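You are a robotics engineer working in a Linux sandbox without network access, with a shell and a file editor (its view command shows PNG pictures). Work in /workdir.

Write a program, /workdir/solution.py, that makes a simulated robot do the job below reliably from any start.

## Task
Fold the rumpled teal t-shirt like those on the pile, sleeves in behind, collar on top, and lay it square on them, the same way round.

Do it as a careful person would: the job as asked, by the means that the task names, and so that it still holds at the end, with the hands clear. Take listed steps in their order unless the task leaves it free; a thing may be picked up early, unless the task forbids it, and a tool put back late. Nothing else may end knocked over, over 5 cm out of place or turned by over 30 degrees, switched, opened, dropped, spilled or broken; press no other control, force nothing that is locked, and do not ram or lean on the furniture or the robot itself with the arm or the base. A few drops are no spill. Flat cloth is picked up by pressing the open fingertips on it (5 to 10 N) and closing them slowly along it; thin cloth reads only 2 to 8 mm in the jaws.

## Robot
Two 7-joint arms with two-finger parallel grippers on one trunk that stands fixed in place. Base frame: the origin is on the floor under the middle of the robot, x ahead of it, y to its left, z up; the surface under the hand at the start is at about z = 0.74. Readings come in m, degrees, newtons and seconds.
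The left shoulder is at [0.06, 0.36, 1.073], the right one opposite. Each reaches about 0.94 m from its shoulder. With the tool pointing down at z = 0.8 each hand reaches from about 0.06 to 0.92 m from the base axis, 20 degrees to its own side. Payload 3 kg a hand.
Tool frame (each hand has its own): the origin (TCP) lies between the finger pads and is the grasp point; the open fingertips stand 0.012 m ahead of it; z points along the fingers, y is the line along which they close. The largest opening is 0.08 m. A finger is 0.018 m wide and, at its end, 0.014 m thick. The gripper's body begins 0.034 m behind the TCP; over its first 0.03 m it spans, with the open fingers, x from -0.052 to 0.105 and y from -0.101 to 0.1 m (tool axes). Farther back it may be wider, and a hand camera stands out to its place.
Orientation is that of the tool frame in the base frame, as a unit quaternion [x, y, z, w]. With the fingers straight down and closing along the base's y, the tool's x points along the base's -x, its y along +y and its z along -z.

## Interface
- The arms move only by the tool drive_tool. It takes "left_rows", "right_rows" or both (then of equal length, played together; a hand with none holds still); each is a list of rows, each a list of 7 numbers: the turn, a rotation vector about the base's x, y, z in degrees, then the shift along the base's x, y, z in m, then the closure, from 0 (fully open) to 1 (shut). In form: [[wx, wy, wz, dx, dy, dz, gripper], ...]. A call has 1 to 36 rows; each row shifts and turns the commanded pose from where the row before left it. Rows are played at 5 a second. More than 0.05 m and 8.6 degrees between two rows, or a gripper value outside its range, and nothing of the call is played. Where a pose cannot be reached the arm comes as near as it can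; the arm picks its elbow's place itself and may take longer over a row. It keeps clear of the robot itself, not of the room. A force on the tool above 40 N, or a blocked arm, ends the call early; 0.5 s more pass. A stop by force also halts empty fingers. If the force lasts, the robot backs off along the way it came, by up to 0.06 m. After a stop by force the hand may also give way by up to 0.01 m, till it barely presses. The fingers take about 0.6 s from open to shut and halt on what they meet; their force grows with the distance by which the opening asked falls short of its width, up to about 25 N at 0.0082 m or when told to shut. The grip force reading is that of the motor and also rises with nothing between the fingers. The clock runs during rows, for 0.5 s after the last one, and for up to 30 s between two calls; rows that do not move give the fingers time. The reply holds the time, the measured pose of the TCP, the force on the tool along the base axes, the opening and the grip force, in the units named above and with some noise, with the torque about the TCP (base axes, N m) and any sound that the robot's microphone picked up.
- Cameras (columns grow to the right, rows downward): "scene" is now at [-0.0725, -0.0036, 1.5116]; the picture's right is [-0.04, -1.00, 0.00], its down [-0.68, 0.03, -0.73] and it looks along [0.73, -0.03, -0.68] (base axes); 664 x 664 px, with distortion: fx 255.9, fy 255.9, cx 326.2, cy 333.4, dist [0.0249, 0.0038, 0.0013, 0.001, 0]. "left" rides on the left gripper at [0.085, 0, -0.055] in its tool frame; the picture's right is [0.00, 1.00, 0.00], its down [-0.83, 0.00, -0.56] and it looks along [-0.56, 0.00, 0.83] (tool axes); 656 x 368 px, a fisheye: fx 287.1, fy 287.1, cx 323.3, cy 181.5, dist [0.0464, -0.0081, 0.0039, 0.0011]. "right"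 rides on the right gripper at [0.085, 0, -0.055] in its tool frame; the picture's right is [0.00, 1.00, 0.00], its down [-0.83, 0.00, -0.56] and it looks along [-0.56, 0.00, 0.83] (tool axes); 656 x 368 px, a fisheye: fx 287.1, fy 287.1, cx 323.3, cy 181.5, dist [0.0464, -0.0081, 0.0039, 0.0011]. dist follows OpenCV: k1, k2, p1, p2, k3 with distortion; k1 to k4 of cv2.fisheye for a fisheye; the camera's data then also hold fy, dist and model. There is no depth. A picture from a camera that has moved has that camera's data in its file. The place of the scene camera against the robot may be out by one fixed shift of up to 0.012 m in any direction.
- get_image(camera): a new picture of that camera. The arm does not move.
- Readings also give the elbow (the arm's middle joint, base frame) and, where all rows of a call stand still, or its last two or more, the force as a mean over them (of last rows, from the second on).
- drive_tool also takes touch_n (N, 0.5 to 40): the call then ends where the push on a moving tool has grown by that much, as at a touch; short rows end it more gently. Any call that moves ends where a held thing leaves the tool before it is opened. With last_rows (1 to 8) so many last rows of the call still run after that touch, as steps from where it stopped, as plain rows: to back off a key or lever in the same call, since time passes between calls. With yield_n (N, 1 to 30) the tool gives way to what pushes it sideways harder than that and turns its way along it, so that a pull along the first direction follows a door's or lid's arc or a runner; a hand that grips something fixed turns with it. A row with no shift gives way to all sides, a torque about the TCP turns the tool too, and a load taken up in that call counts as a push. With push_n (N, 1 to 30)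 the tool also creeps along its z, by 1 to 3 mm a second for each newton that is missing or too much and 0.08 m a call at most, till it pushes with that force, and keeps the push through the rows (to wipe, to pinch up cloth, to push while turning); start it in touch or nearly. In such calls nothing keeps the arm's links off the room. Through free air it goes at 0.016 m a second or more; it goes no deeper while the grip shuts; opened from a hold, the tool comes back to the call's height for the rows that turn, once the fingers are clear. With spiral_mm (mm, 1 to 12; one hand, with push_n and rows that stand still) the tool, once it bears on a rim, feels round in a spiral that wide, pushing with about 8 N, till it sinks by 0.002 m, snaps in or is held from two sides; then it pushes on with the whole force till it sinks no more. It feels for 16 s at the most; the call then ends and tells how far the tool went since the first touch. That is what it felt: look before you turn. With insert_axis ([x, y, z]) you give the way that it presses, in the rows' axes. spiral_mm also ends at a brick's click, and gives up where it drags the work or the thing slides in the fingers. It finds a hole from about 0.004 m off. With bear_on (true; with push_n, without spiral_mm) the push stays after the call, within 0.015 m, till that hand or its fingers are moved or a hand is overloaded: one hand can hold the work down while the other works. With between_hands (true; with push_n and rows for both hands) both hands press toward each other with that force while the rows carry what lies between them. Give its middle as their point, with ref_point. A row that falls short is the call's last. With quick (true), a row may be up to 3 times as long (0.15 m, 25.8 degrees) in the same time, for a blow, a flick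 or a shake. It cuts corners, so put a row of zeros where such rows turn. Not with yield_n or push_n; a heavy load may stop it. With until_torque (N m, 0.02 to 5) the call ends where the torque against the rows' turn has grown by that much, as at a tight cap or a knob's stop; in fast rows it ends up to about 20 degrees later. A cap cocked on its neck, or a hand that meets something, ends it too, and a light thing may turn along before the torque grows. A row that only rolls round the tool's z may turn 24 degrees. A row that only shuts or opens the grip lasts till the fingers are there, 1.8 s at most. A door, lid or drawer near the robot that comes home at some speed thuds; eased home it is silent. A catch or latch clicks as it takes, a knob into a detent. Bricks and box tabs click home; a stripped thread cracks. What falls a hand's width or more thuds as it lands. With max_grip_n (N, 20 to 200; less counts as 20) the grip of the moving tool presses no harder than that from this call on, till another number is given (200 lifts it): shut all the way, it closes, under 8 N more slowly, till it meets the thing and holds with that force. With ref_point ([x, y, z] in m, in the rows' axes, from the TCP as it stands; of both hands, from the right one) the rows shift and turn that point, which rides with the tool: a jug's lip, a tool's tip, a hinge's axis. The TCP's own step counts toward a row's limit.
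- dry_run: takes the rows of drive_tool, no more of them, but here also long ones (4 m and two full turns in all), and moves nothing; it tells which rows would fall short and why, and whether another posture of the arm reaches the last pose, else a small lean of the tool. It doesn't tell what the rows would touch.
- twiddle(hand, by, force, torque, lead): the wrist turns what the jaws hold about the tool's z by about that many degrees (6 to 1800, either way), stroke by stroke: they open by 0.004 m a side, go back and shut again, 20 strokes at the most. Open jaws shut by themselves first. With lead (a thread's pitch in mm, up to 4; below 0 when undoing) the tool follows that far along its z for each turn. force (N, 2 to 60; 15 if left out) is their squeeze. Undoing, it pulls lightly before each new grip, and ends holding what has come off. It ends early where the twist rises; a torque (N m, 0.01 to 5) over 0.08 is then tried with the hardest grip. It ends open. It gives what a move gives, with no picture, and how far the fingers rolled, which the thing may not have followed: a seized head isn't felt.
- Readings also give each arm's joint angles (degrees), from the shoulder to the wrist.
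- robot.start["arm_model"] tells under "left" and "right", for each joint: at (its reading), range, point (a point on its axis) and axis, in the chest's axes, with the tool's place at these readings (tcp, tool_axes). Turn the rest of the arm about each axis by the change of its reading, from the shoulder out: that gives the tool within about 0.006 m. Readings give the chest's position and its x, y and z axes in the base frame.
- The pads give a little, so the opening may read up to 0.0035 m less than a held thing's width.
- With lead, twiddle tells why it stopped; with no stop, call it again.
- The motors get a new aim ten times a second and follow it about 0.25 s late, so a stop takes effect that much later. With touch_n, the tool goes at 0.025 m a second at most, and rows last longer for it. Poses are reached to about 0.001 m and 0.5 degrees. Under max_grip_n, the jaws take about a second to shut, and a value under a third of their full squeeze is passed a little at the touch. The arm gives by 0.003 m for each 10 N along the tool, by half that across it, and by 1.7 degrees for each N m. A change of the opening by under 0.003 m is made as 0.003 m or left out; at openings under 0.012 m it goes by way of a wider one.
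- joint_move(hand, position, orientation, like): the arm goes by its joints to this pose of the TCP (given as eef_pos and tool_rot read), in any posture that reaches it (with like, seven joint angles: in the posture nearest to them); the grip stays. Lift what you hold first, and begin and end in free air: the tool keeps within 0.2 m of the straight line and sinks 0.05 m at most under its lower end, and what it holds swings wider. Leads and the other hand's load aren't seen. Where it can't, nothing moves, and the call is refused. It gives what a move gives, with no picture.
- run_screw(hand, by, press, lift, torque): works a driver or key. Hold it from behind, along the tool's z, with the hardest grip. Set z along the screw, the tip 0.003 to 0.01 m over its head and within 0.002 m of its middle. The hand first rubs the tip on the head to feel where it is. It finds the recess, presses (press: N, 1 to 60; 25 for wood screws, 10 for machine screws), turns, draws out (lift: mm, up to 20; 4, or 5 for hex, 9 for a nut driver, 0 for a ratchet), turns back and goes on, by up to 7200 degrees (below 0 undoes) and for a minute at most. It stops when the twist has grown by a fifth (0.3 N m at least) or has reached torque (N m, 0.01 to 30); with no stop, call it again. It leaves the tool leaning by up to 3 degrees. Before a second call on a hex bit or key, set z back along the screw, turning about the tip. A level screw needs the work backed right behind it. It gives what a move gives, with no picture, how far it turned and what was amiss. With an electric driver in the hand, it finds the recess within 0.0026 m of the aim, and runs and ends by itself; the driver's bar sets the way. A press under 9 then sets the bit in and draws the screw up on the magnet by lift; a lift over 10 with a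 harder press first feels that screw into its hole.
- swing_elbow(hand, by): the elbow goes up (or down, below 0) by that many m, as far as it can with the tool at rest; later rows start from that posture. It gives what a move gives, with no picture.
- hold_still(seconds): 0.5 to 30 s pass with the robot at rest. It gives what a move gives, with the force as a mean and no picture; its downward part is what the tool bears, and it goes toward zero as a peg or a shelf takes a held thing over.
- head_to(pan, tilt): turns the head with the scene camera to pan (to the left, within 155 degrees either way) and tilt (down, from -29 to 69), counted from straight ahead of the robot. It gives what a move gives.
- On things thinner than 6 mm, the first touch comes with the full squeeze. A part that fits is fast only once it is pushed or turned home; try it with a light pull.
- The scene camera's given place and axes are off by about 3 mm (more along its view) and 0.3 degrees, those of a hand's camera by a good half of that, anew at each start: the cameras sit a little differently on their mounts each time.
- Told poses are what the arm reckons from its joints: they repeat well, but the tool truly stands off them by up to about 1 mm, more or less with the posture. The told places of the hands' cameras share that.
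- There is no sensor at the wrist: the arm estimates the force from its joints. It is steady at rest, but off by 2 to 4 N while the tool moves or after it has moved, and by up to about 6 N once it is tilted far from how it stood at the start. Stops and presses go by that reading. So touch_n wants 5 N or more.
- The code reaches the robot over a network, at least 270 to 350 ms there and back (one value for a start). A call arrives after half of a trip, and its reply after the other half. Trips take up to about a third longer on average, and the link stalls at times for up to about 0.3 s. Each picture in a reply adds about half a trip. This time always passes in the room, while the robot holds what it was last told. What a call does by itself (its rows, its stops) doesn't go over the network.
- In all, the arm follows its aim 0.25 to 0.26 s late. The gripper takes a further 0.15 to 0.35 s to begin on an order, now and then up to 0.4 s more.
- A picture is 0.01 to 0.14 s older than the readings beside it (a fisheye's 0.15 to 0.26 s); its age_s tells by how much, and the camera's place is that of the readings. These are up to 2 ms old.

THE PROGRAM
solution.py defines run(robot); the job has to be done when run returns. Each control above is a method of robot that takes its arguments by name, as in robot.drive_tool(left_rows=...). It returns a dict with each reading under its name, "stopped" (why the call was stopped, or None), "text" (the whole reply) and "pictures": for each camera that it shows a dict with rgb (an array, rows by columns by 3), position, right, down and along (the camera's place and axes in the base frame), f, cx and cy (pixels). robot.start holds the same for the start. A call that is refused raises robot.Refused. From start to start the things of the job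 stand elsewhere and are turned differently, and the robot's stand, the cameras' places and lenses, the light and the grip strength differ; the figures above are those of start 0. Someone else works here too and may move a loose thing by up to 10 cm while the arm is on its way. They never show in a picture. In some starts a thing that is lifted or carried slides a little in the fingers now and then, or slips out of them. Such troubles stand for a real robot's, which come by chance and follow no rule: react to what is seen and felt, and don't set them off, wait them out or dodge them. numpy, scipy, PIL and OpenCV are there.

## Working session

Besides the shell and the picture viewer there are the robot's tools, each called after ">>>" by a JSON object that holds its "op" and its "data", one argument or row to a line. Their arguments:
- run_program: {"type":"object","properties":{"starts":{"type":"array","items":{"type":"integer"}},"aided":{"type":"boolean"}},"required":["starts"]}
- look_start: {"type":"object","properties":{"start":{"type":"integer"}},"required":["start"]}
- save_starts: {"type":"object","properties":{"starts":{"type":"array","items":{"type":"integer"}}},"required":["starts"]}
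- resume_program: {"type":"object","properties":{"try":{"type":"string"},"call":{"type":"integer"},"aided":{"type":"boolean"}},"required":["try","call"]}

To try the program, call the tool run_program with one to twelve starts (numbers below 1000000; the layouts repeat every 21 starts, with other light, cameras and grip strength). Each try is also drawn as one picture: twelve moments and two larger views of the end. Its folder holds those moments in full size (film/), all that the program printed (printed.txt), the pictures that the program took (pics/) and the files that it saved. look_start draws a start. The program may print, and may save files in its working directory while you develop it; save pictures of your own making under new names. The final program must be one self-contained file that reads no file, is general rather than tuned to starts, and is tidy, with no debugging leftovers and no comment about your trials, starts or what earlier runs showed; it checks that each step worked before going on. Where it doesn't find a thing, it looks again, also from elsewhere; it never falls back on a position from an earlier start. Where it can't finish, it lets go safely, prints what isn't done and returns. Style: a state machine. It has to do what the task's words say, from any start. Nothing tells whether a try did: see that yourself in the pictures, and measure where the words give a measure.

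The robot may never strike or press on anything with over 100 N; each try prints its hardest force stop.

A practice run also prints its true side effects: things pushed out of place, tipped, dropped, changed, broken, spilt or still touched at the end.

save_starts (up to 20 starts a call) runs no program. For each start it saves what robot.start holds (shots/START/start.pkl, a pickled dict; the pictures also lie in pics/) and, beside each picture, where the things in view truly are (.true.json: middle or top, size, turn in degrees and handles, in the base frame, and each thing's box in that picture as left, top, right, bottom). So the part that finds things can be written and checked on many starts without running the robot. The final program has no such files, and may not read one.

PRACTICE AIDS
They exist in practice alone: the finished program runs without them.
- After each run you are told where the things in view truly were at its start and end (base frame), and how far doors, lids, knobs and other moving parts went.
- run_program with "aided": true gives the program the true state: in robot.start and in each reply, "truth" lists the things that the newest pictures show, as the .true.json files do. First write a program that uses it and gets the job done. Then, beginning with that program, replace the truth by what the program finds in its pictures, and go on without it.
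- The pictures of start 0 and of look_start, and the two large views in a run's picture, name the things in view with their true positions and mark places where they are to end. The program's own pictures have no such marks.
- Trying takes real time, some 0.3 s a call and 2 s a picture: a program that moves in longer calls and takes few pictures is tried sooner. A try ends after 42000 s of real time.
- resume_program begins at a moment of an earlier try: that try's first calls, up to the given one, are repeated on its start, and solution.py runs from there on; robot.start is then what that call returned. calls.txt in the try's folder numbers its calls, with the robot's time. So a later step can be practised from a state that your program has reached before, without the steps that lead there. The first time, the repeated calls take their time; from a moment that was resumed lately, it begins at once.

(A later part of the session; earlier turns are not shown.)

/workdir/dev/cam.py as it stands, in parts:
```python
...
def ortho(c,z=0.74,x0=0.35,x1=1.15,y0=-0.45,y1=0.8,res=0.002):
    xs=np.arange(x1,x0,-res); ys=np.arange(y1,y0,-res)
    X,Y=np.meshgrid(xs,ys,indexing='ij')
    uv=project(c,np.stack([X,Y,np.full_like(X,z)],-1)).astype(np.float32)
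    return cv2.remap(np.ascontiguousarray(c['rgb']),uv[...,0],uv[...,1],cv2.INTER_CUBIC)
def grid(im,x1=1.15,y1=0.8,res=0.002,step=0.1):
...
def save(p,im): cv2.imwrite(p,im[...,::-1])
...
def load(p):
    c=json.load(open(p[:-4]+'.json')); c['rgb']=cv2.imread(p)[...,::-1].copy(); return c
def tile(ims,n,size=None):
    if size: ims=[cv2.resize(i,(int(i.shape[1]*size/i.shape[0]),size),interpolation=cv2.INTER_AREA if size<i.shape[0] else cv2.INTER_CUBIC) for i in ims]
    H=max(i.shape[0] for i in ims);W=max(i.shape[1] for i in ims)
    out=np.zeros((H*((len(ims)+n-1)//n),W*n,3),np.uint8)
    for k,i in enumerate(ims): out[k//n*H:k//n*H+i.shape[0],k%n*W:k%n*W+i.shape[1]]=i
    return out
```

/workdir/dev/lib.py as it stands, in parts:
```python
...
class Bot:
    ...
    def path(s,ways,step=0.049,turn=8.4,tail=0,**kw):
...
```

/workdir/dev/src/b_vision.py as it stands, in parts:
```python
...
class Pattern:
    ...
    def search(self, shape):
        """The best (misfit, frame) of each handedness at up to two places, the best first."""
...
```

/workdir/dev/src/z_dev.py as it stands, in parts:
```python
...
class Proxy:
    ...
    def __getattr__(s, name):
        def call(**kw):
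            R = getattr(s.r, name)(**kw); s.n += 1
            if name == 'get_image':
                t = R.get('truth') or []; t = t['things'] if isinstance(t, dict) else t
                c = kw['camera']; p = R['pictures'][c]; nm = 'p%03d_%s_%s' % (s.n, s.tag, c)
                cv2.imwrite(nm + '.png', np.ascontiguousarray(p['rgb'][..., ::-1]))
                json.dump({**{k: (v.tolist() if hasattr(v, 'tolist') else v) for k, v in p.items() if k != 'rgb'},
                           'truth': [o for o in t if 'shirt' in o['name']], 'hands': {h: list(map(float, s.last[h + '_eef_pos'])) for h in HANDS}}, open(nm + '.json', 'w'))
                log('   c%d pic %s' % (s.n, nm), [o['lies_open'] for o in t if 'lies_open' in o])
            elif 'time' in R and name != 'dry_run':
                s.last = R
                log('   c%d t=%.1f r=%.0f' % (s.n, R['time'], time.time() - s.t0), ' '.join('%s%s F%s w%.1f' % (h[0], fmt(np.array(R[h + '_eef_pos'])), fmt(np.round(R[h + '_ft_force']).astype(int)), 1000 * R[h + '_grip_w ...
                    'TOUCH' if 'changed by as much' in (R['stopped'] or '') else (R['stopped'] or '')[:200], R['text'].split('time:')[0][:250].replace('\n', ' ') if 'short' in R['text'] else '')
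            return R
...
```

```bash
cd /workdir/runs; for k in 0 1 2 3 4 5 6 7 8 9 10 11; do echo "== $k"; grep -v '^   c' 009_start$k/log.txt | grep -v -E '^state (choose|inspect)' | cut -c1-200 | tr '\n' '|' | sed 's/state //g' ; echo; done
```

```text
== 0
lane 0 {'TIME_LIMIT': 215, 'FLIP': True, 'BISECT': False, 'HEM_NARROWER': 0, 'PACKET_OPENING': 0.05, 'PACKET_LEAN': 30}|survey|pile [0.797,0.491] 0.4986 mat [0.57,-0.276]|stage loose area 0.03246 sides ()|take_tip|trail|length 0.3781|trail|length 0.4439|spread|span 0.4439 0.5139|stage loose area 0.09579 sides ((0.002664 [0.579,-0.095] [0.864,-0.264]))|take_side|fold_far_side|hang|face up True yaws {'left': -90, 'right': -70} sleeve left|stage loose area 0.1001 sides ((0.002941 [0.551,0.153] [0.694,-0.164]))|take_side|fold_far_side|hang|face up False yaws {'left': -90, 'right': 90} sleeve left|stage one side area 0.1085 sides ((0.002935 [0.562,0.165] [0.68,-0.162]))|one side misfit 0.006641 crease [0.081,0.121] wavy 0.007148 hem [0.116,0.437] cuff [0.246,0.115] origin [0.813,0.27] -92.25|CAP|
== 1
lane 1 {'TIME_LIMIT': 215, 'FLIP': False, 'BISECT': True, 'HEM_NARROWER': 0, 'PACKET_OPENING': 0.035, 'PACKET_LEAN': 30}|survey|pile [0.747,0.541] -0.3079 mat [0.522,-0.222]|stage loose area 0.03193 sides ()|take_tip|trail|length 0.4055|trail|length 0.4581|spread|span 0.4581 0.5221|stage loose area 0.09229 sides ((0.002899 [0.611,0.147] [0.904,0.252]))|take_tip|recover|stage loose area 0.09246 sides ((0.002863 [0.611,0.147] [0.904,0.252]))|take_tip|trail|length 0.4117|trail|length 0.4731|spread|span 0.4731 0.538|stage loose area 0.089 sides ((0.002636 [0.629,0.145] [0.934,0.18]))|CAP|
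== 2
lane 2 {'TIME_LIMIT': 215, 'FLIP': True, 'BISECT': False, 'HEM_NARROWER': 0.012, 'PACKET_OPENING': 0.065, 'PACKET_LEAN': 30}|survey|pile [0.748,0.444] 0.4806 mat [0.524,-0.324]|stage loose area 0.0336 sides ()|take_tip|trail|length 0.4125|trail|length 0.4674|spread|span 0.4674 0.5374|interrupted stopped in row 16 (left hand): the arm was blocked; the commanded pose is now the measured one|recover|stage loose area 0.09058 sides ()|take_tip|interrupted stopped in row 16 (left hand): the arm was blocked; the commanded pose is now the measured one|recover|stage loose area 0.09059 sides ()|take_tip|interrupted stopped in row 16 (left hand): the arm was blocked; the commanded pose is now the measured one|recover|stage loose area 0.09068 sides ()|take_tip|interrupted stopped in row 16 (left hand): the arm was blocked; the commanded pose is now the measured one|recover|stage loose area 0.09062 sides ()|take_tip|interrupted stopped in row 16 (left hand): the arm was blocked; the commanded pose is now the measured one|recover|stage loose area 0.09072 sides ()|take_tip|interrupted stopped in row 16 (left hand): the arm was blocked; the commanded pose is now the measured one|recover|stage loose area 0.09058 sides ()|take_tip|interrupted stopped in row 16 (left hand): the arm was blocked; the commanded pose is now the measured one|recover|stage loose area 0.09062 sides ()|CAP|
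== 3
lane 3 {'TIME_LIMIT': 215, 'FLIP': True, 'BISECT': True, 'HEM_NARROWER': 0.012, 'PACKET_OPENING': 0.05, 'PACKET_LEAN': 30}|survey|pile [0.751,0.545] -0.09451 mat [0.524,-0.222]|stage loose area 0.03267 sides ()|take_tip|trail|length 0.3804|trail|length 0.461|spread|span 0.461 0.5147|stage loose area 0.09186 sides ((0.002842 [0.594,-0.066] [0.908,-0.164]))|take_tip|trail|length 0.4432|spread|span 0.4432 0.5003|stage loose area 0.08863 sides ((0.001703 [0.596,-0.065] [0.888,-0.208]))|take_tip|trail|length 0.4567|spread|span 0.4567 0.5072|stage loose area 0.09021 sides ((0.001825 [0.588,-0.092] [0.862,-0.242]))|CAP|
== 4
lane 4 {'TIME_LIMIT': 215, 'FLIP': False, 'BISECT': False, 'HEM_NARROWER': 0, 'PACKET_OPENING': 0.035, 'PACKET_LEAN': 30}|survey|pile [0.749,0.54] 0.388 mat [0.524,-0.224]|stage loose area 0.03179 sides ()|take_tip|trail|length 0.4023|trail|length 0.4392|spread|span 0.4392 0.5092|stage loose area 0.09946 sides ((0.002353 [0.577,0.159] [0.856,0.32]))|take_side|fold_far_side|hang|face up False yaws {'left': 70, 'right': 90} sleeve right|stage one side area 0.08627 sides ()|take_tip|trail|length 0.3349|trail|length 0.3912|trail|length 0.3913|trail|length 0.4624|spread|span 0.4624 0.5324|stage loose area 0.09618 sides ((0.002693 [0.575,0.172] [0.856,0.352]))|CAP|
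== 5
lane 5 {'TIME_LIMIT': 215, 'FLIP': True, 'BISECT': True, 'HEM_NARROWER': 0, 'PACKET_OPENING': 0.065, 'PACKET_LEAN': 30}|survey|pile [0.747,0.496] 0.3339 mat [0.52,-0.274]|stage loose area 0.03227 sides ()|take_tip|trail|length 0.3751|trail|length 0.458|spread|span 0.458 0.5257|stage loose area 0.09726 sides ((0.002266 [0.563,-0.106] [0.852,-0.266]))|take_side|fold_far_side|hang|face up True yaws {'left': -90, 'right': 90} sleeve left|stage loose area 0.1003 sides ((0.002672 [0.522,0.17] [0.666,-0.156]))|take_side|fold_far_side|hang|face up False yaws {'left': -90, 'right': 90} sleeve left|stage one side area 0.1023 sides ((0.003408 [0.516,0.159] [0.644,-0.172]))|one side misfit 0.006551 crease [0.092,0.157] wavy 0.05687 hem [0.061,0.421] cuff [0.248,0.12] origin [0.783,0.23] -100.8|CAP|
== 6
lane 6 {'TIME_LIMIT': 215, 'FLIP': True, 'BISECT': False, 'HEM_NARROWER': 0.012, 'PACKET_OPENING': 0.05, 'PACKET_LEAN': 10}|survey|pile [0.794,0.541] -0.0002667 mat [0.568,-0.228]|stage loose area 0.03256 sides ()|take_tip|trail|length 0.3754|trail|length 0.4161|trail|length 0.4191|trail|length 0.4587|spread|span 0.4587 0.5287|stage loose area 0.09638 sides ((0.001977 [0.596,-0.108] [0.854,-0.256]))|take_side|interrupted the left hand fell short by 0.066 m|recover|interrupted the right hand fell short by 0.050 m|recover|stage loose area 0.09642 sides ((0.002054 [0.596,-0.108] [0.854,-0.256]))|take_side|interrupted the left hand fell short by 0.065 m|recover|interrupted the left hand fell short by 0.044 m|recover|stage loose area 0.09648 sides ((0.002021 [0.596,-0.108] [0.854,-0.256]))|CAP|
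== 7
lane 7 {'TIME_LIMIT': 215, 'FLIP': False, 'BISECT': True, 'HEM_NARROWER': 0.012, 'PACKET_OPENING': 0.035, 'PACKET_LEAN': 10}|survey|pile [0.796,0.442] 0.4949 mat [0.572,-0.322]|stage loose area 0.03249 sides ()|take_tip|trail|length 0.3742|trail|length 0.4498|spread|span 0.4498 0.4818|stage loose area 0.08126 sides ()|take_tip|trail|length 0.4388|spread|span 0.4388 0.4813|stage loose area 0.08056 sides ()|take_tip|trail|length 0.4225|spread|span 0.4225 0.449|stage loose area 0.07731 sides ()|CAP|
== 8
lane 8 {'TIME_LIMIT': 215, 'FLIP': True, 'BISECT': False, 'HEM_NARROWER': 0, 'PACKET_OPENING': 0.065, 'PACKET_LEAN': 10}|survey|pile [0.749,0.441] 0.4254 mat [0.522,-0.322]|stage loose area 0.03231 sides ()|take_tip|trail|length 0.3947|trail|length 0.4654|interrupted stopped in row 14 (left hand): the arm was blocked; the commanded pose is now the measured one|recover|stage loose area 0.05597 sides ()|take_tip|trail|length 0.46|spread|span 0.46 0.5184|interrupted stopped in row 14 (left hand): the arm was blocked; the commanded pose is now the measured one|recover|stage loose area 0.06408 sides ()|take_tip|trail|length 0.4752|spread|span 0.4752 0.5318|interrupted stopped in row 14 (left hand): the arm was blocked (forearm on something outside); the commanded pose is now the measured one|recover|stage loose area 0.07103 sides ()|CAP|
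== 9
lane 9 {'TIME_LIMIT': 215, 'FLIP': True, 'BISECT': True, 'HEM_NARROWER': 0, 'PACKET_OPENING': 0.05, 'PACKET_LEAN': 10}|survey|pile [0.749,0.446] 0.586 mat [0.522,-0.324]|stage loose area 0.03328 sides ()|take_tip|trail|length 0.3589|trail|length 0.4699|spread|span 0.4699 0.5381|interrupted stopped in row 14 (left hand): the arm was blocked; the commanded pose is now the measured one|recover|stage loose area 0.06346 sides ()|take_tip|trail|length 0.4814|spread|span 0.4814 0.5288|interrupted stopped in row 14 (left hand): the arm was blocked (forearm on something outside); the commanded pose is now the measured one|recover|stage loose area 0.06518 sides ()|take_tip|trail|length 0.4902|spread|span 0.4902 0.5261|interrupted stopped in row 14 (left hand): the arm was blocked; the commanded pose is now the measured one|recover|stage loose area 0.06665 sides ()|CAP|
== 10
lane 10 {'TIME_LIMIT': 215, 'FLIP': False, 'BISECT': False, 'HEM_NARROWER': 0.012, 'PACKET_OPENING': 0.035, 'PACKET_LEAN': 10}|survey|pile [0.795,0.441] 0.3629 mat [0.57,-0.326]|stage loose area 0.0331 sides ()|take_tip|trail|length 0.35|trail|length 0.3701|trail|length 0.3605|trail|length 0.4393|spread|span 0.4393 0.495|interrupted stopped in row 15 (left hand): the arm was blocked; the commanded pose is now the measured one|recover|stage loose area 0.06388 sides ((0.003904 [0.642,0.239] [0.564,-0.082]))|take_side|fold_far_side|hang|face up True yaws {'left': -90, 'right': 90} sleeve left|stage one side area 0.1075 sides ((0.003425 [0.545,0.129] [0.682,-0.196]))|one side misfit 0.005876 crease [0.102,0.094] wavy 0.007622 hem [0.119,0.434] cuff [0.249,0.107] origin [0.792,0.241] -88.75|fold_near_side|left held [0.327,0.115] flap 0.1367|right held [0.201,0.423] flap 0.02276|stage strip area 0.07092 sides ()|strip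 centre [0.663,0.066] 87.94 widths [0.156,0.192] length 0.4199 wavy 0.06843 skew -19.22 notch 0.01071|fold_in_half|interrupted stopped in row 9 (left hand): the arm was blocked; the commanded pose is now the measured one|recover|stage loose area 0.04991 sides ()|CAP|
== 11
lane 11 {'TIME_LIMIT': 215, 'FLIP': True, 'BISECT': True, 'HEM_NARROWER': 0.012, 'PACKET_OPENING': 0.065, 'PACKET_LEAN': 10}|survey|pile [0.799,0.446] 0.2393 mat [0.572,-0.32]|stage loose area 0.03296 sides ()|take_tip|trail|length 0.3985|trail|length 0.4708|spread|span 0.4708 0.5344|stage loose area 0.09622 sides ((0.002743 [0.585,0.147] [0.878,0.332]))|take_side|fold_far_side|hang|face up False yaws {'left': 70, 'right': 90} sleeve right|stage one side area 0.1021 sides ((0.002257 [0.561,-0.133] [0.704,0.174]))|one side misfit 0.006723 crease [0.08,0.101] wavy 0.004585 hem [0.104,0.427] cuff [0.248,0.12] origin [0.81,-0.252] 90.25|take_side|fold_far_side|hang|face up True yaws {'left': -90, 'right': 90} sleeve right|stage loose area 0.09327 sides ((0.003585 [0.57,-0.13] [0.694,0.204]))|CAP|
```

```bash
cd /workdir/dev; cat > seq.py <<'E'
import sys,glob,re
from cam import *
# usage: seq.py run lanes(comma) pattern [cols] [size]
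run=sys.argv[1]; lanes=sys.argv[2].split(','); pat=sys.argv[3]; cols=int(sys.argv[4]) if len(sys.argv)>4 else 4; size=int(sys.argv[5]) if len(sys.argv)>5 else 300
ims=[]
for k in lanes:
    for f in sorted(glob.glob(f'/workdir/runs/{run}_start{k}/p[0-9]*.png')):
        n=os.path.basename(f)[:-4]
        if not re.search(pat,n): continue
        c=load(f)
        if n.endswith('scene'):
            im=cv2.resize(c['rgb'][170:470,130:520],None,fx=2,fy=2,interpolation=cv2.INTER_CUBIC)
        else:
            im=grid(ortho(c,0.745,0.44,1.04,-0.36,0.44,0.001),1.04,0.44,0.001)
            im=np.clip(im*1.0,0,255).astype(np.uint8)
            for o in c['truth']:
                if 'lies_open' in o:
                    for key,v in o.items():
                        if isinstance(v,list) and v and isinstance(v[0],list) and len(v)==4:
                            for i,p in enumerate(v): cv2.circle(im,(int((0.44-p[1])*1000),int((1.04-p[0])*1000)),5,(255,0,0) if i<2 else (255,0,255),-1)
        im=np.ascontiguousarray(im); cv2.putText(im,f'{k} {n}',(5,im.shape[0]-10),0,0.9,(255,255,255),2); ims.append(im)
save('/workdir/dev/o.png',tile(ims,cols,size)); print(len(ims))
E
python3 seq.py 009 0,5,11,10 'loose|oneside|strip' 4 330; python3 -c "
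import json,glob
print(json.load(open(sorted(glob.glob('/workdir/runs/009_start0/p0*loose*.json'))[0]))['truth'])"
```

```text
13
[{'name': 'teal school t-shirt', 'centre': [0.793, 0.005, 0.747], 'corners': [[0.867, -0.259, 0.745], [0.945, 0.201, 0.745], [0.731, 0.195, 0.742], [0.58, -0.091, 0.749]], 'top_z': 0.777, 'own_corners': [[0.715, -0.021, 0.744], [0.862, -0.259, 0.754], [0.58, -0.081, 0.75], [0.924, 0.197, 0.747]], 'lies_open': 0.65, 'neck': [0.7, 0.151, 0.742]}]
```

View /workdir/dev/o.png

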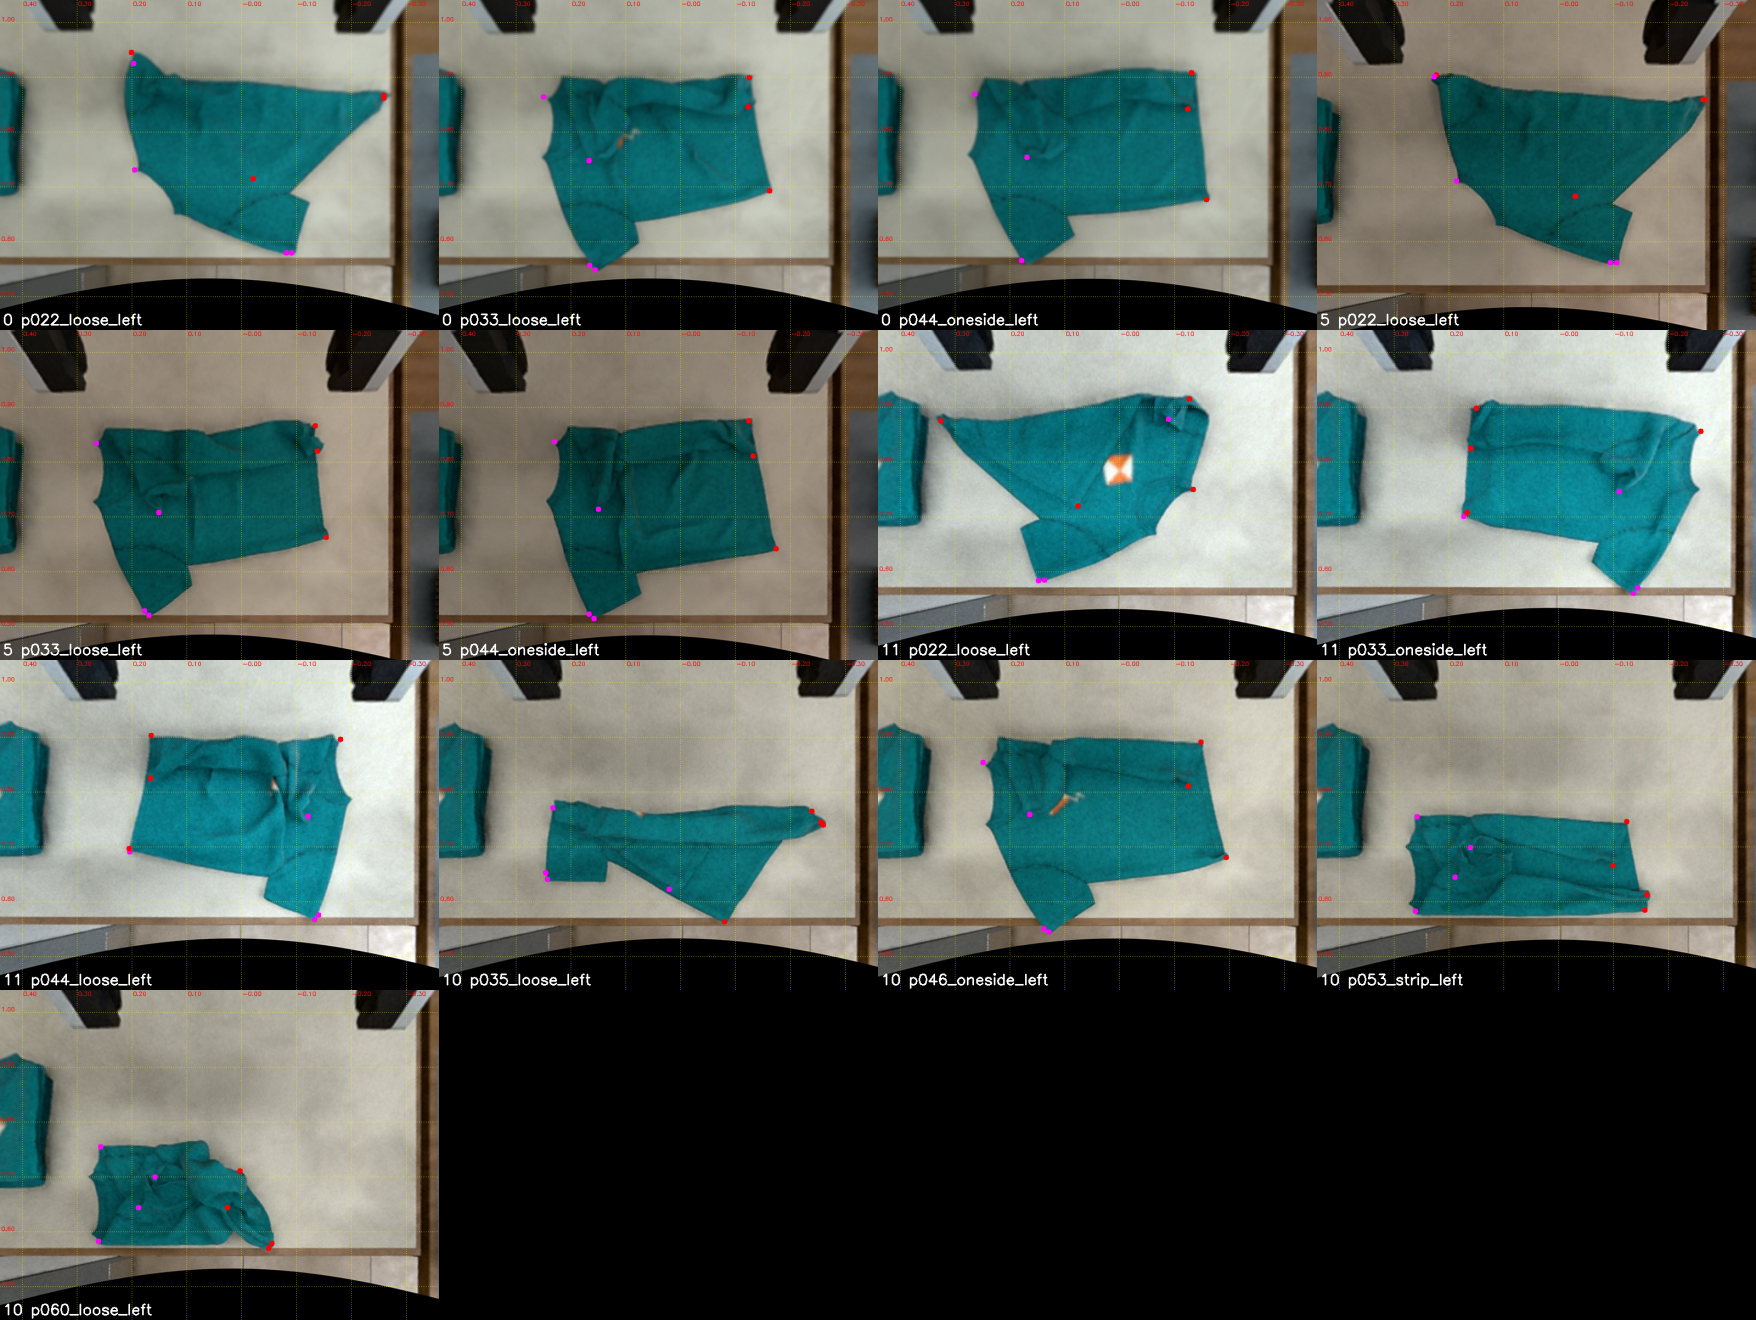

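```bash
cd /workdir/dev; cat > big.py <<'E'
import sys,glob
from cam import *
ims=[]
for a in sys.argv[2:]:
    k,n=a.split(':'); f=glob.glob(f'/workdir/runs/{sys.argv[1]}_start{k}/p{int(n):03d}_*.png')[0]; c=load(f)
    im=ortho(c,0.745,0.5,0.96,-0.3,0.32,0.0007).astype(np.float32)
    m=im[...,0]<0.6*im[...,1]; g=im[...,1]; v=np.clip((g/np.median(g[m])-0.55)*300,0,255)
    im[m]=np.stack([v*0.5,v,v],-1)[m]
    im=grid(im.astype(np.uint8),0.96,0.32,0.0007,0.05)
    for o in c['truth']:
        if 'own_corners' in o:
            for p in o['own_corners']+[o['neck']]: cv2.circle(im,(int((0.32-p[1])/0.0007),int((0.96-p[0])/0.0007)),4,(255,0,0),-1)
            print(a,o['own_corners'],o['neck'])
    ims.append(im)
save('o.png',tile(ims,2))
E
python3 big.py 009 0:44 11:33 10:46 10:53
```

```text
0:44 [[0.842, -0.124, 0.749], [0.677, -0.158, 0.745], [0.566, 0.179, 0.745], [0.754, 0.169, 0.759]] [0.814, 0.265, 0.742]
11:33 [[0.708, 0.167, 0.742], [0.825, 0.16, 0.755], [0.746, -0.11, 0.751], [0.571, -0.144, 0.751]] [0.803, -0.244, 0.742]
10:46 [[0.681, -0.194, 0.753], [0.81, -0.125, 0.752], [0.759, 0.164, 0.755], [0.551, 0.138, 0.745]] [0.799, 0.235, 0.742]
10:53 [[0.613, -0.161, 0.758], [0.666, -0.099, 0.753], [0.645, 0.189, 0.758], [0.699, 0.161, 0.76]] [0.653, 0.266, 0.742]
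```

View /workdir/dev/o.png

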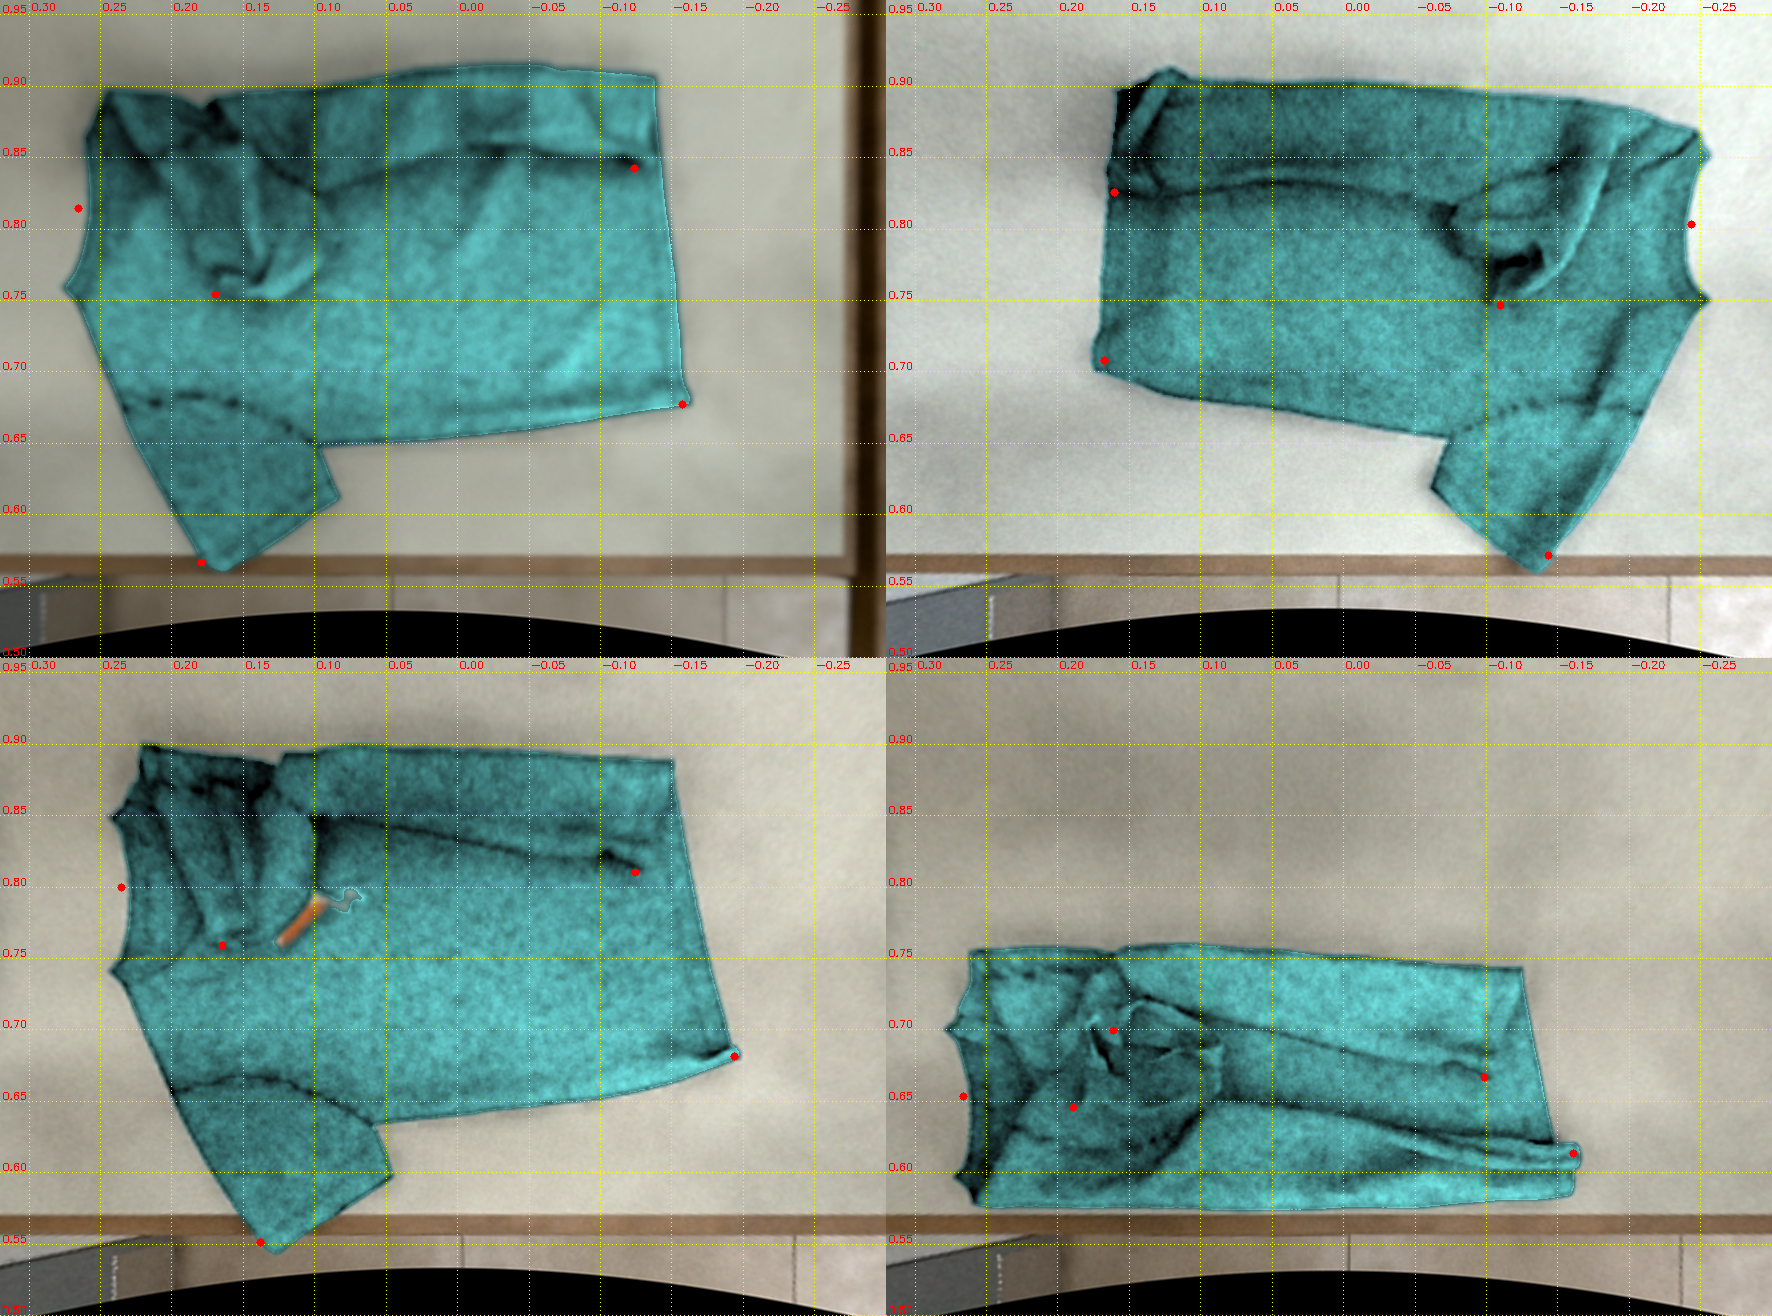

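```bash
cd /workdir/dev; cat > t2.py <<'E'
import glob,json,numpy as np
D={}
nm=['hA','hB','cB','cA','neck']
for f in sorted(glob.glob('/workdir/runs/009_start*/p[0-9]*.json')):
    if not any(w in f for w in('loose','oneside','strip')): continue
    for o in json.load(open(f))['truth']:
        if 'own_corners' in o:
            P=np.array(o['own_corners']+[o['neck']])
            for i in range(5):
                for j in range(i): D.setdefault((nm[j],nm[i]),[]).append((round(float(np.linalg.norm(P[i]-P[j])),3),f.split('start')[1][:7]))
for k,v in D.items(): print(k,sorted(v)[::-1][:7])
E
python3 t2.py
```

```text
('hA', 'hB') [(0.303, '3/p053_'), (0.294, '11/p022'), (0.294, '1/p029_'), (0.294, '1/p023_'), (0.292, '5/p022_'), (0.291, '7/p052_'), (0.291, '3/p038_')]
('hA', 'cB') [(0.535, '9/p055_'), (0.531, '9/p039_'), (0.524, '9/p023_'), (0.519, '7/p037_'), (0.517, '8/p049_'), (0.515, '7/p052_'), (0.51, '10/p035')]
('hB', 'cB') [(0.366, '11/p044'), (0.361, '5/p044_'), (0.355, '0/p044_'), (0.349, '9/p039_'), (0.346, '11/p022'), (0.344, '9/p023_'), (0.344, '7/p037_')]
('hA', 'cA') [(0.357, '5/p033_'), (0.357, '10/p046'), (0.355, '0/p033_'), (0.342, '1/p050_'), (0.34, '11/p033'), (0.337, '5/p022_'), (0.337, '3/p023_')]
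('hB', 'cA') [(0.517, '3/p038_'), (0.5, '1/p029_'), (0.5, '1/p023_'), (0.492, '5/p022_'), (0.492, '4/p067_'), (0.492, '2/p048_'), (0.492, '2/p044_')]
('cB', 'cA') [(0.477, '1/p050_'), (0.471, '3/p023_'), (0.467, '6/p045_'), (0.467, '6/p040_'), (0.467, '6/p035_'), (0.467, '5/p022_'), (0.464, '4/p023_')]
('hA', 'neck') [(0.448, '7/p052_'), (0.447, '7/p037_'), (0.445, '10/p046'), (0.44, '7/p022_'), (0.438, '10/p035'), (0.429, '10/p053'), (0.424, '5/p033_')]
('hB', 'neck') [(0.445, '0/p044_'), (0.443, '11/p022'), (0.441, '0/p022_'), (0.44, '5/p022_'), (0.439, '4/p067_'), (0.438, '3/p038_'), (0.433, '4/p023_')]
('cB', 'neck') [(0.267, '11/p044'), (0.264, '5/p044_'), (0.263, '11/p022'), (0.263, '0/p044_'), (0.262, '5/p022_'), (0.261, '6/p045_'), (0.261, '6/p040_')]
('cA', 'neck') [(0.266, '10/p046'), (0.265, '5/p033_'), (0.262, '0/p033_'), (0.258, '6/p045_'), (0.258, '6/p040_'), (0.258, '6/p035_'), (0.257, '4/p034_')]
```

```bash
cd /workdir/dev; python3 seq.py 009 1,3,4,6,7,2,8,9 'p0[0-9]*_(loose|oneside|strip)' 6 220
```

```text
28
```

View /workdir/dev/o.png

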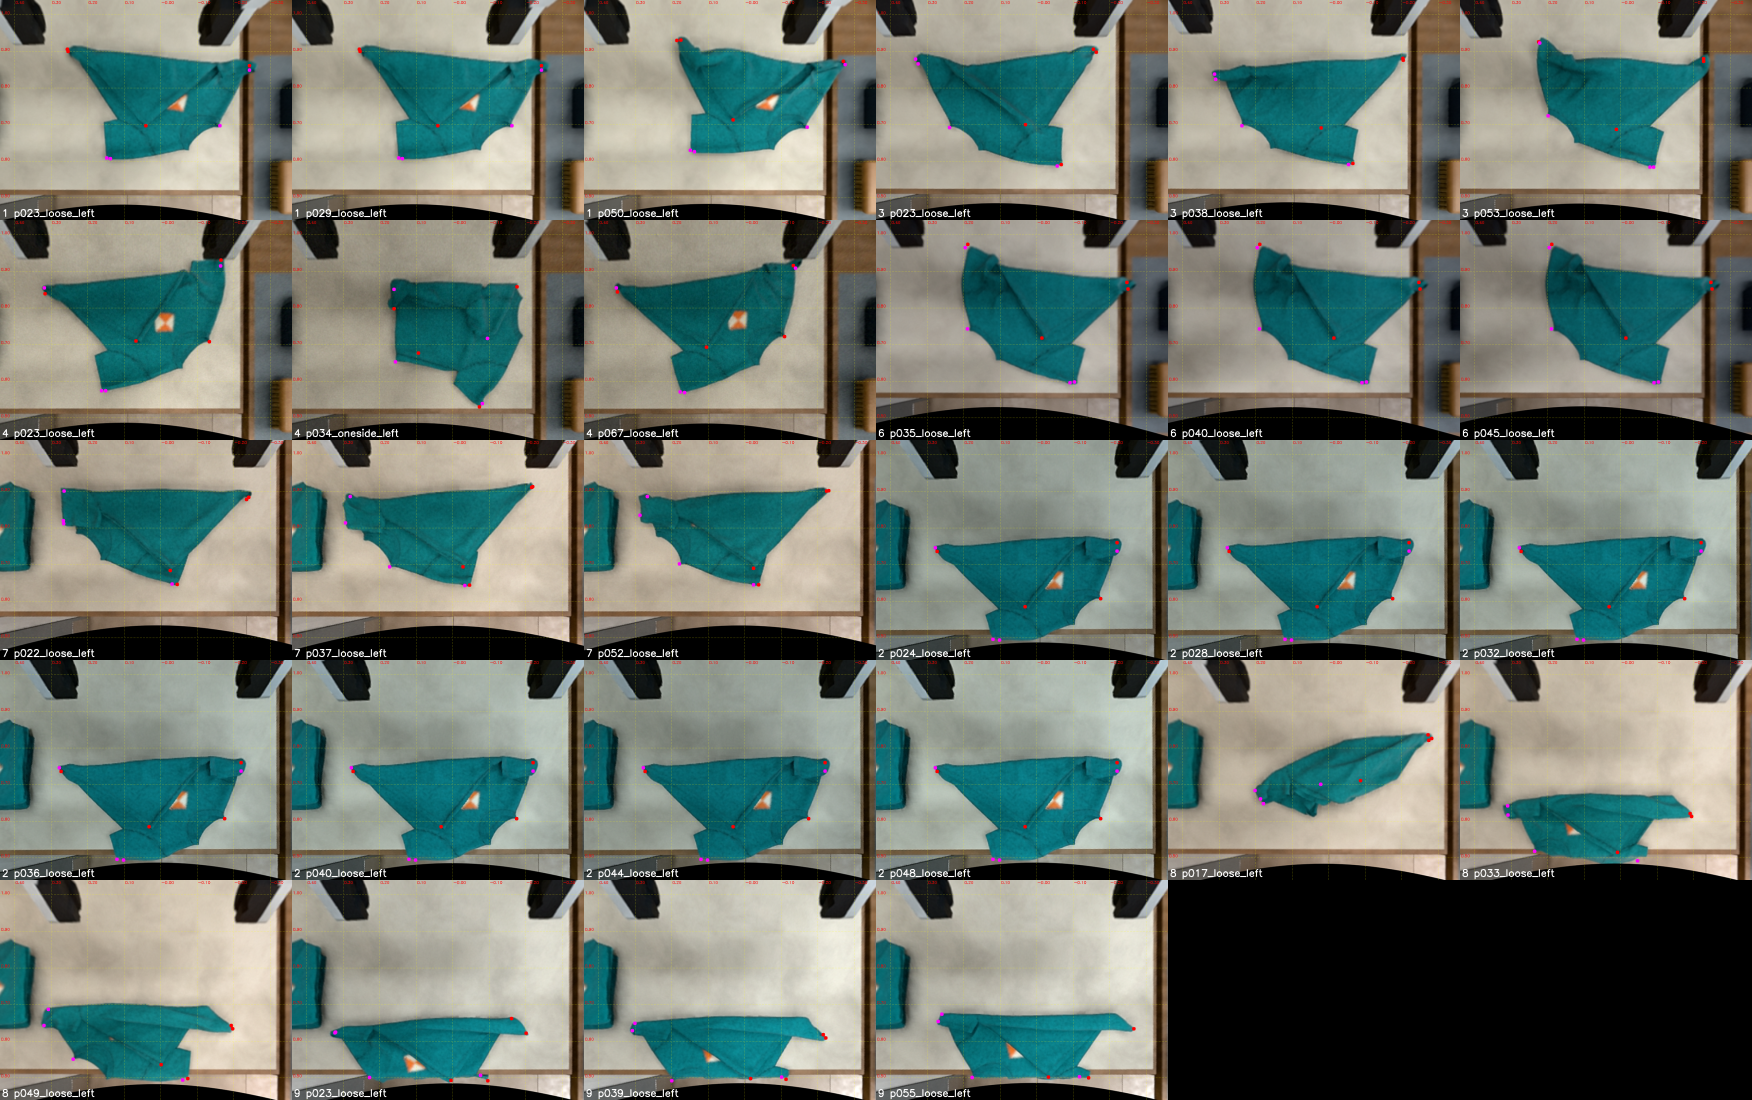

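```bash
cd /workdir/runs; sed -n 1,200p 009_start8/log.txt | cut -c1-260 | head -48; echo; grep -n -A12 'take_side' 009_start6/log.txt | cut -c1-400 | head -22; echo; grep -A14 'state fold_near_side' 009_start10/log.txt | cut -c1-260;  grep -A8 'state fold_in_half' 009_start10/log.txt | cut -c1-260; grep -m2 -A3 'state take_tip' 009_start2/log.txt | tail -4| cut -c1-260
```

```text
lane 8 {'TIME_LIMIT': 215, 'FLIP': True, 'BISECT': False, 'HEM_NARROWER': 0, 'PACKET_OPENING': 0.065, 'PACKET_LEAN': 10}
state survey
   c1 t=2.2 r=6 l[0.64,0.08,1.1] F[0,-1,0] w80.0 r[0.5,-0.35,1.02] F[1,-1,0] w80.0  
   c2 pic p002_survey_left (0.24)
pile [0.749,0.441] 0.4254 mat [0.522,-0.322]
state choose
stage loose area 0.03231 sides ()
state take_tip
   c3 t=6.2 r=19 l[0.67,0.081,0.79] F[-1,-1,1] w50.5 r[0.5,-0.35,1.02] F[0,-1,1] w80.0  
   c4 t=8.9 r=95 l[0.67,0.081,0.754] F[-1,2,2] w50.5 r[0.5,-0.35,1.02] F[0,-1,1] w80.0 TOUCH 
   c5 t=10.9 r=182 l[0.671,0.081,0.754] F[-2,3,5] w4.6 r[0.5,-0.35,1.02] F[0,-1,1] w80.0  
state trail
   c6 t=19.1 r=542 l[0.822,0.27,0.799] F[0,0,0] w4.6 r[0.633,-0.11,1.1] F[1,-1,1] w80.0  
   c7 pic p007_trail_right (0.36)
length 0.3947
   c8 t=23.1 r=706 l[0.822,0.27,0.799] F[0,0,0] w4.6 r[0.711,-0.108,0.777] F[0,-2,2] w40.3  
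   c9 t=25.3 r=791 l[0.822,0.27,0.799] F[0,0,0] w4.6 r[0.711,-0.108,0.756] F[0,-1,2] w40.3 TOUCH 
   c10 t=27.8 r=889 l[0.822,0.27,0.799] F[0,0,0] w4.6 r[0.711,-0.108,0.755] F[-1,-1,6] w3.5  
state trail
   c11 t=36.6 r=1221 l[0.402,0.282,0.998] F[0,-1,0] w79.5 r[0.747,-0.118,0.873] F[-1,-1,1] w3.5  
   c12 t=40.6 r=1357 l[0.632,0.12,1.099] F[-1,1,0] w79.5 r[0.822,-0.259,0.799] F[0,-2,1] w3.5  
   c13 pic p013_trail_left (0.39)
length 0.4654
   c14 t=44.9 r=1486 l[0.682,0.183,0.82] F[-1,0,-1] w39.7 r[0.822,-0.26,0.799] F[0,-1,0] w3.5 stopped in row 14 (left hand): the arm was blocked; the commanded pose is now the measured one 
interrupted stopped in row 14 (left hand): the arm was blocked; the commanded pose is now the measured one
state recover
   c15 t=47.0 r=1539 l[0.683,0.184,0.88] F[0,0,0] w29.6 r[0.822,-0.259,0.859] F[2,0,2] w30.4  
state inspect
   c16 t=50.5 r=1549 l[0.632,0.012,1.1] F[1,0,-1] w79.5 r[0.501,-0.34,0.999] F[0,0,0] w80.0  
   c17 pic p017_loose_left (0.4)
state choose
stage loose area 0.05597 sides ()
state take_tip
   c18 t=54.8 r=1565 l[0.502,0.305,1.0] F[0,1,0] w79.5 r[0.826,-0.263,0.79] F[1,-1,1] w49.9  
   c19 t=57.5 r=1574 l[0.502,0.305,0.999] F[0,1,0] w79.5 r[0.826,-0.263,0.753] F[-1,-1,0] w49.9 TOUCH 
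   c20 t=59.5 r=1620 l[0.502,0.305,1.0] F[0,1,0] w79.5 r[0.826,-0.263,0.753] F[1,-1,3] w4.3  
state trail
   c21 t=67.6 r=1913 l[0.577,0.206,1.056] F[0,1,2] w79.5 r[0.821,-0.248,0.799] F[-1,-2,0] w4.3  
   c22 t=69.2 r=1973 l[0.633,0.131,1.099] F[-2,0,0] w79.5 r[0.822,-0.248,0.799] F[0,-2,0] w4.3  
   c23 pic p023_trail_left (0.4)
length 0.46
   c24 t=73.2 r=2131 l[0.692,0.192,0.777] F[0,2,0] w40.3 r[0.821,-0.248,0.799] F[0,-2,0] w4.3  
   c25 t=75.3 r=2205 l[0.693,0.192,0.757] F[0,0,2] w40.3 r[0.821,-0.248,0.799] F[0,-2,1] w4.3 TOUCH 
   c26 t=77.3 r=2282 l[0.692,0.192,0.757] F[-1,2,4] w4.3 r[0.821,-0.248,0.799] F[0,-2,1] w4.3  
state spread
   c27 t=81.7 r=2443 l[0.442,0.241,1.139] F[-2,0,1] w3.8 r[0.442,-0.198,1.138] F[1,-1,1] w4.3  
   c28 t=84.7 r=2546 l[0.443,0.285,1.139] F[-1,-2,0] w3.8 r[0.443,-0.243,1.138] F[0,3,0] w4.3 TOUCH 
span 0.46 0.5184

55:state take_side
56-   c36 t=111.5 r=3588 l[0.613,-0.084,0.842] F[-1,1,2] w35.0 r[0.855,-0.221,0.826] F[1,3,1] w34.6  
57-interrupted the left hand fell short by 0.066 m
58-state recover
59-   c37 t=115.0 r=3598 l[0.613,-0.084,0.891] F[-2,0,1] w29.3 r[0.855,-0.221,0.886] F[0,2,0] w31.5  
60-state inspect
61-   c38 t=118.4 r=3607 l[0.677,0.107,1.089] F[-2,0,2] w80.2 r[0.548,-0.34,1.05] F[-1,3,2] w79.4  
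62-interrupted the right hand fell short by 0.050 m
63-state recover
64-state inspect
65-   c39 t=119.8 r=3613 l[0.678,0.106,1.1] F[-1,2,0] w80.2 r[0.547,-0.34,1.0] F[0,2,-1] w79.4  
66-   c40 pic p040_loose_left (0.65)
67-state choose
--
69:state take_side
70-   c41 t=124.3 r=3630 l[0.614,-0.085,0.841] F[-1,1,2] w35.3 r[0.855,-0.221,0.826] F[0,5,0] w34.6  
71-interrupted the left hand fell short by 0.065 m
72-state recover
73-   c42 t=126.3 r=3636 l[0.614,-0.085,0.858] F[-1,0,2] w30.0 r[0.855,-0.221,0.859] F[0,4,1] w29.6  
74-state inspect
75-   c43 t=129.7 r=3646 l[0.679,0.107,1.056] F[-1,0,2] w80.2 r[0.548,-0.34,1.022] F[0,2,1] w79.4  
76-interrupted the left hand fell short by 0.044 m

state fold_near_side
   c47 t=136.3 r=3892 l[0.568,0.128,0.777] F[0,0,0] w35.0 r[0.692,-0.18,0.776] F[0,-1,2] w35.0  
   c48 t=138.3 r=3919 l[0.568,0.128,0.755] F[1,0,1] w35.0 r[0.692,-0.18,0.776] F[0,-1,0] w35.0 TOUCH 
   c49 t=140.4 r=3965 l[0.568,0.128,0.755] F[0,1,0] w35.0 r[0.693,-0.18,0.755] F[-1,-1,4] w35.0 TOUCH 
   c50 t=142.4 r=4010 l[0.568,0.128,0.755] F[-1,0,4] w2.3 r[0.693,-0.18,0.755] F[0,-2,6] w5.9  
left held [0.327,0.115] flap 0.1367
right held [0.201,0.423] flap 0.02276
   c51 t=147.8 r=4121 l[0.714,0.158,0.832] F[0,1,-1] w30.2 r[0.612,-0.15,0.832] F[1,1,2] w29.8  
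state inspect
   c52 t=150.9 r=4133 l[0.679,0.007,1.1] F[1,3,-1] w80.0 r[0.549,-0.339,0.999] F[-2,1,0] w79.8  
   c53 pic p053_strip_left (0.49)
state choose
stage strip area 0.07092 sides ()
strip centre [0.663,0.066] 87.94 widths [0.156,0.192] length 0.4199 wavy 0.06843 skew -19.22 notch 0.01071
state fold_in_half
state fold_in_half
   c54 t=155.2 r=4154 l[0.724,-0.105,0.777] F[-1,0,0] w35.0 r[0.603,-0.142,0.776] F[1,-1,1] w34.8  
   c55 t=157.2 r=4181 l[0.725,-0.105,0.759] F[-2,0,1] w35.0 r[0.603,-0.142,0.777] F[1,-1,1] w34.8 TOUCH 
   c56 t=159.3 r=4226 l[0.724,-0.105,0.76] F[-1,0,0] w35.0 r[0.604,-0.142,0.758] F[-1,-1,0] w35.0 TOUCH 
   c57 t=161.3 r=4270 l[0.725,-0.105,0.759] F[-3,2,2] w6.1 r[0.604,-0.142,0.758] F[0,-2,5] w6.7  
   c58 t=165.2 r=4372 l[0.728,0.048,0.916] F[3,-1,-2] w6.1 r[0.608,0.02,0.907] F[-6,-4,4] w6.1 stopped in row 9 (left hand): the arm was blocked; the commanded pose is now the measured one 
interrupted stopped in row 9 (left hand): the arm was blocked; the commanded pose is now the measured one
state recover
state inspect
state take_tip
   c25 t=69.8 r=2065 l[0.74,0.255,0.844] F[3,-1,4] w49.5 r[0.503,-0.34,0.999] F[0,-1,0] w79.6 stopped in row 16 (left hand): the arm was blocked; the commanded pose is now the measured one 
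interrupted stopped in row 16 (left hand): the arm was blocked; the commanded pose is now the measured one
state recover
```

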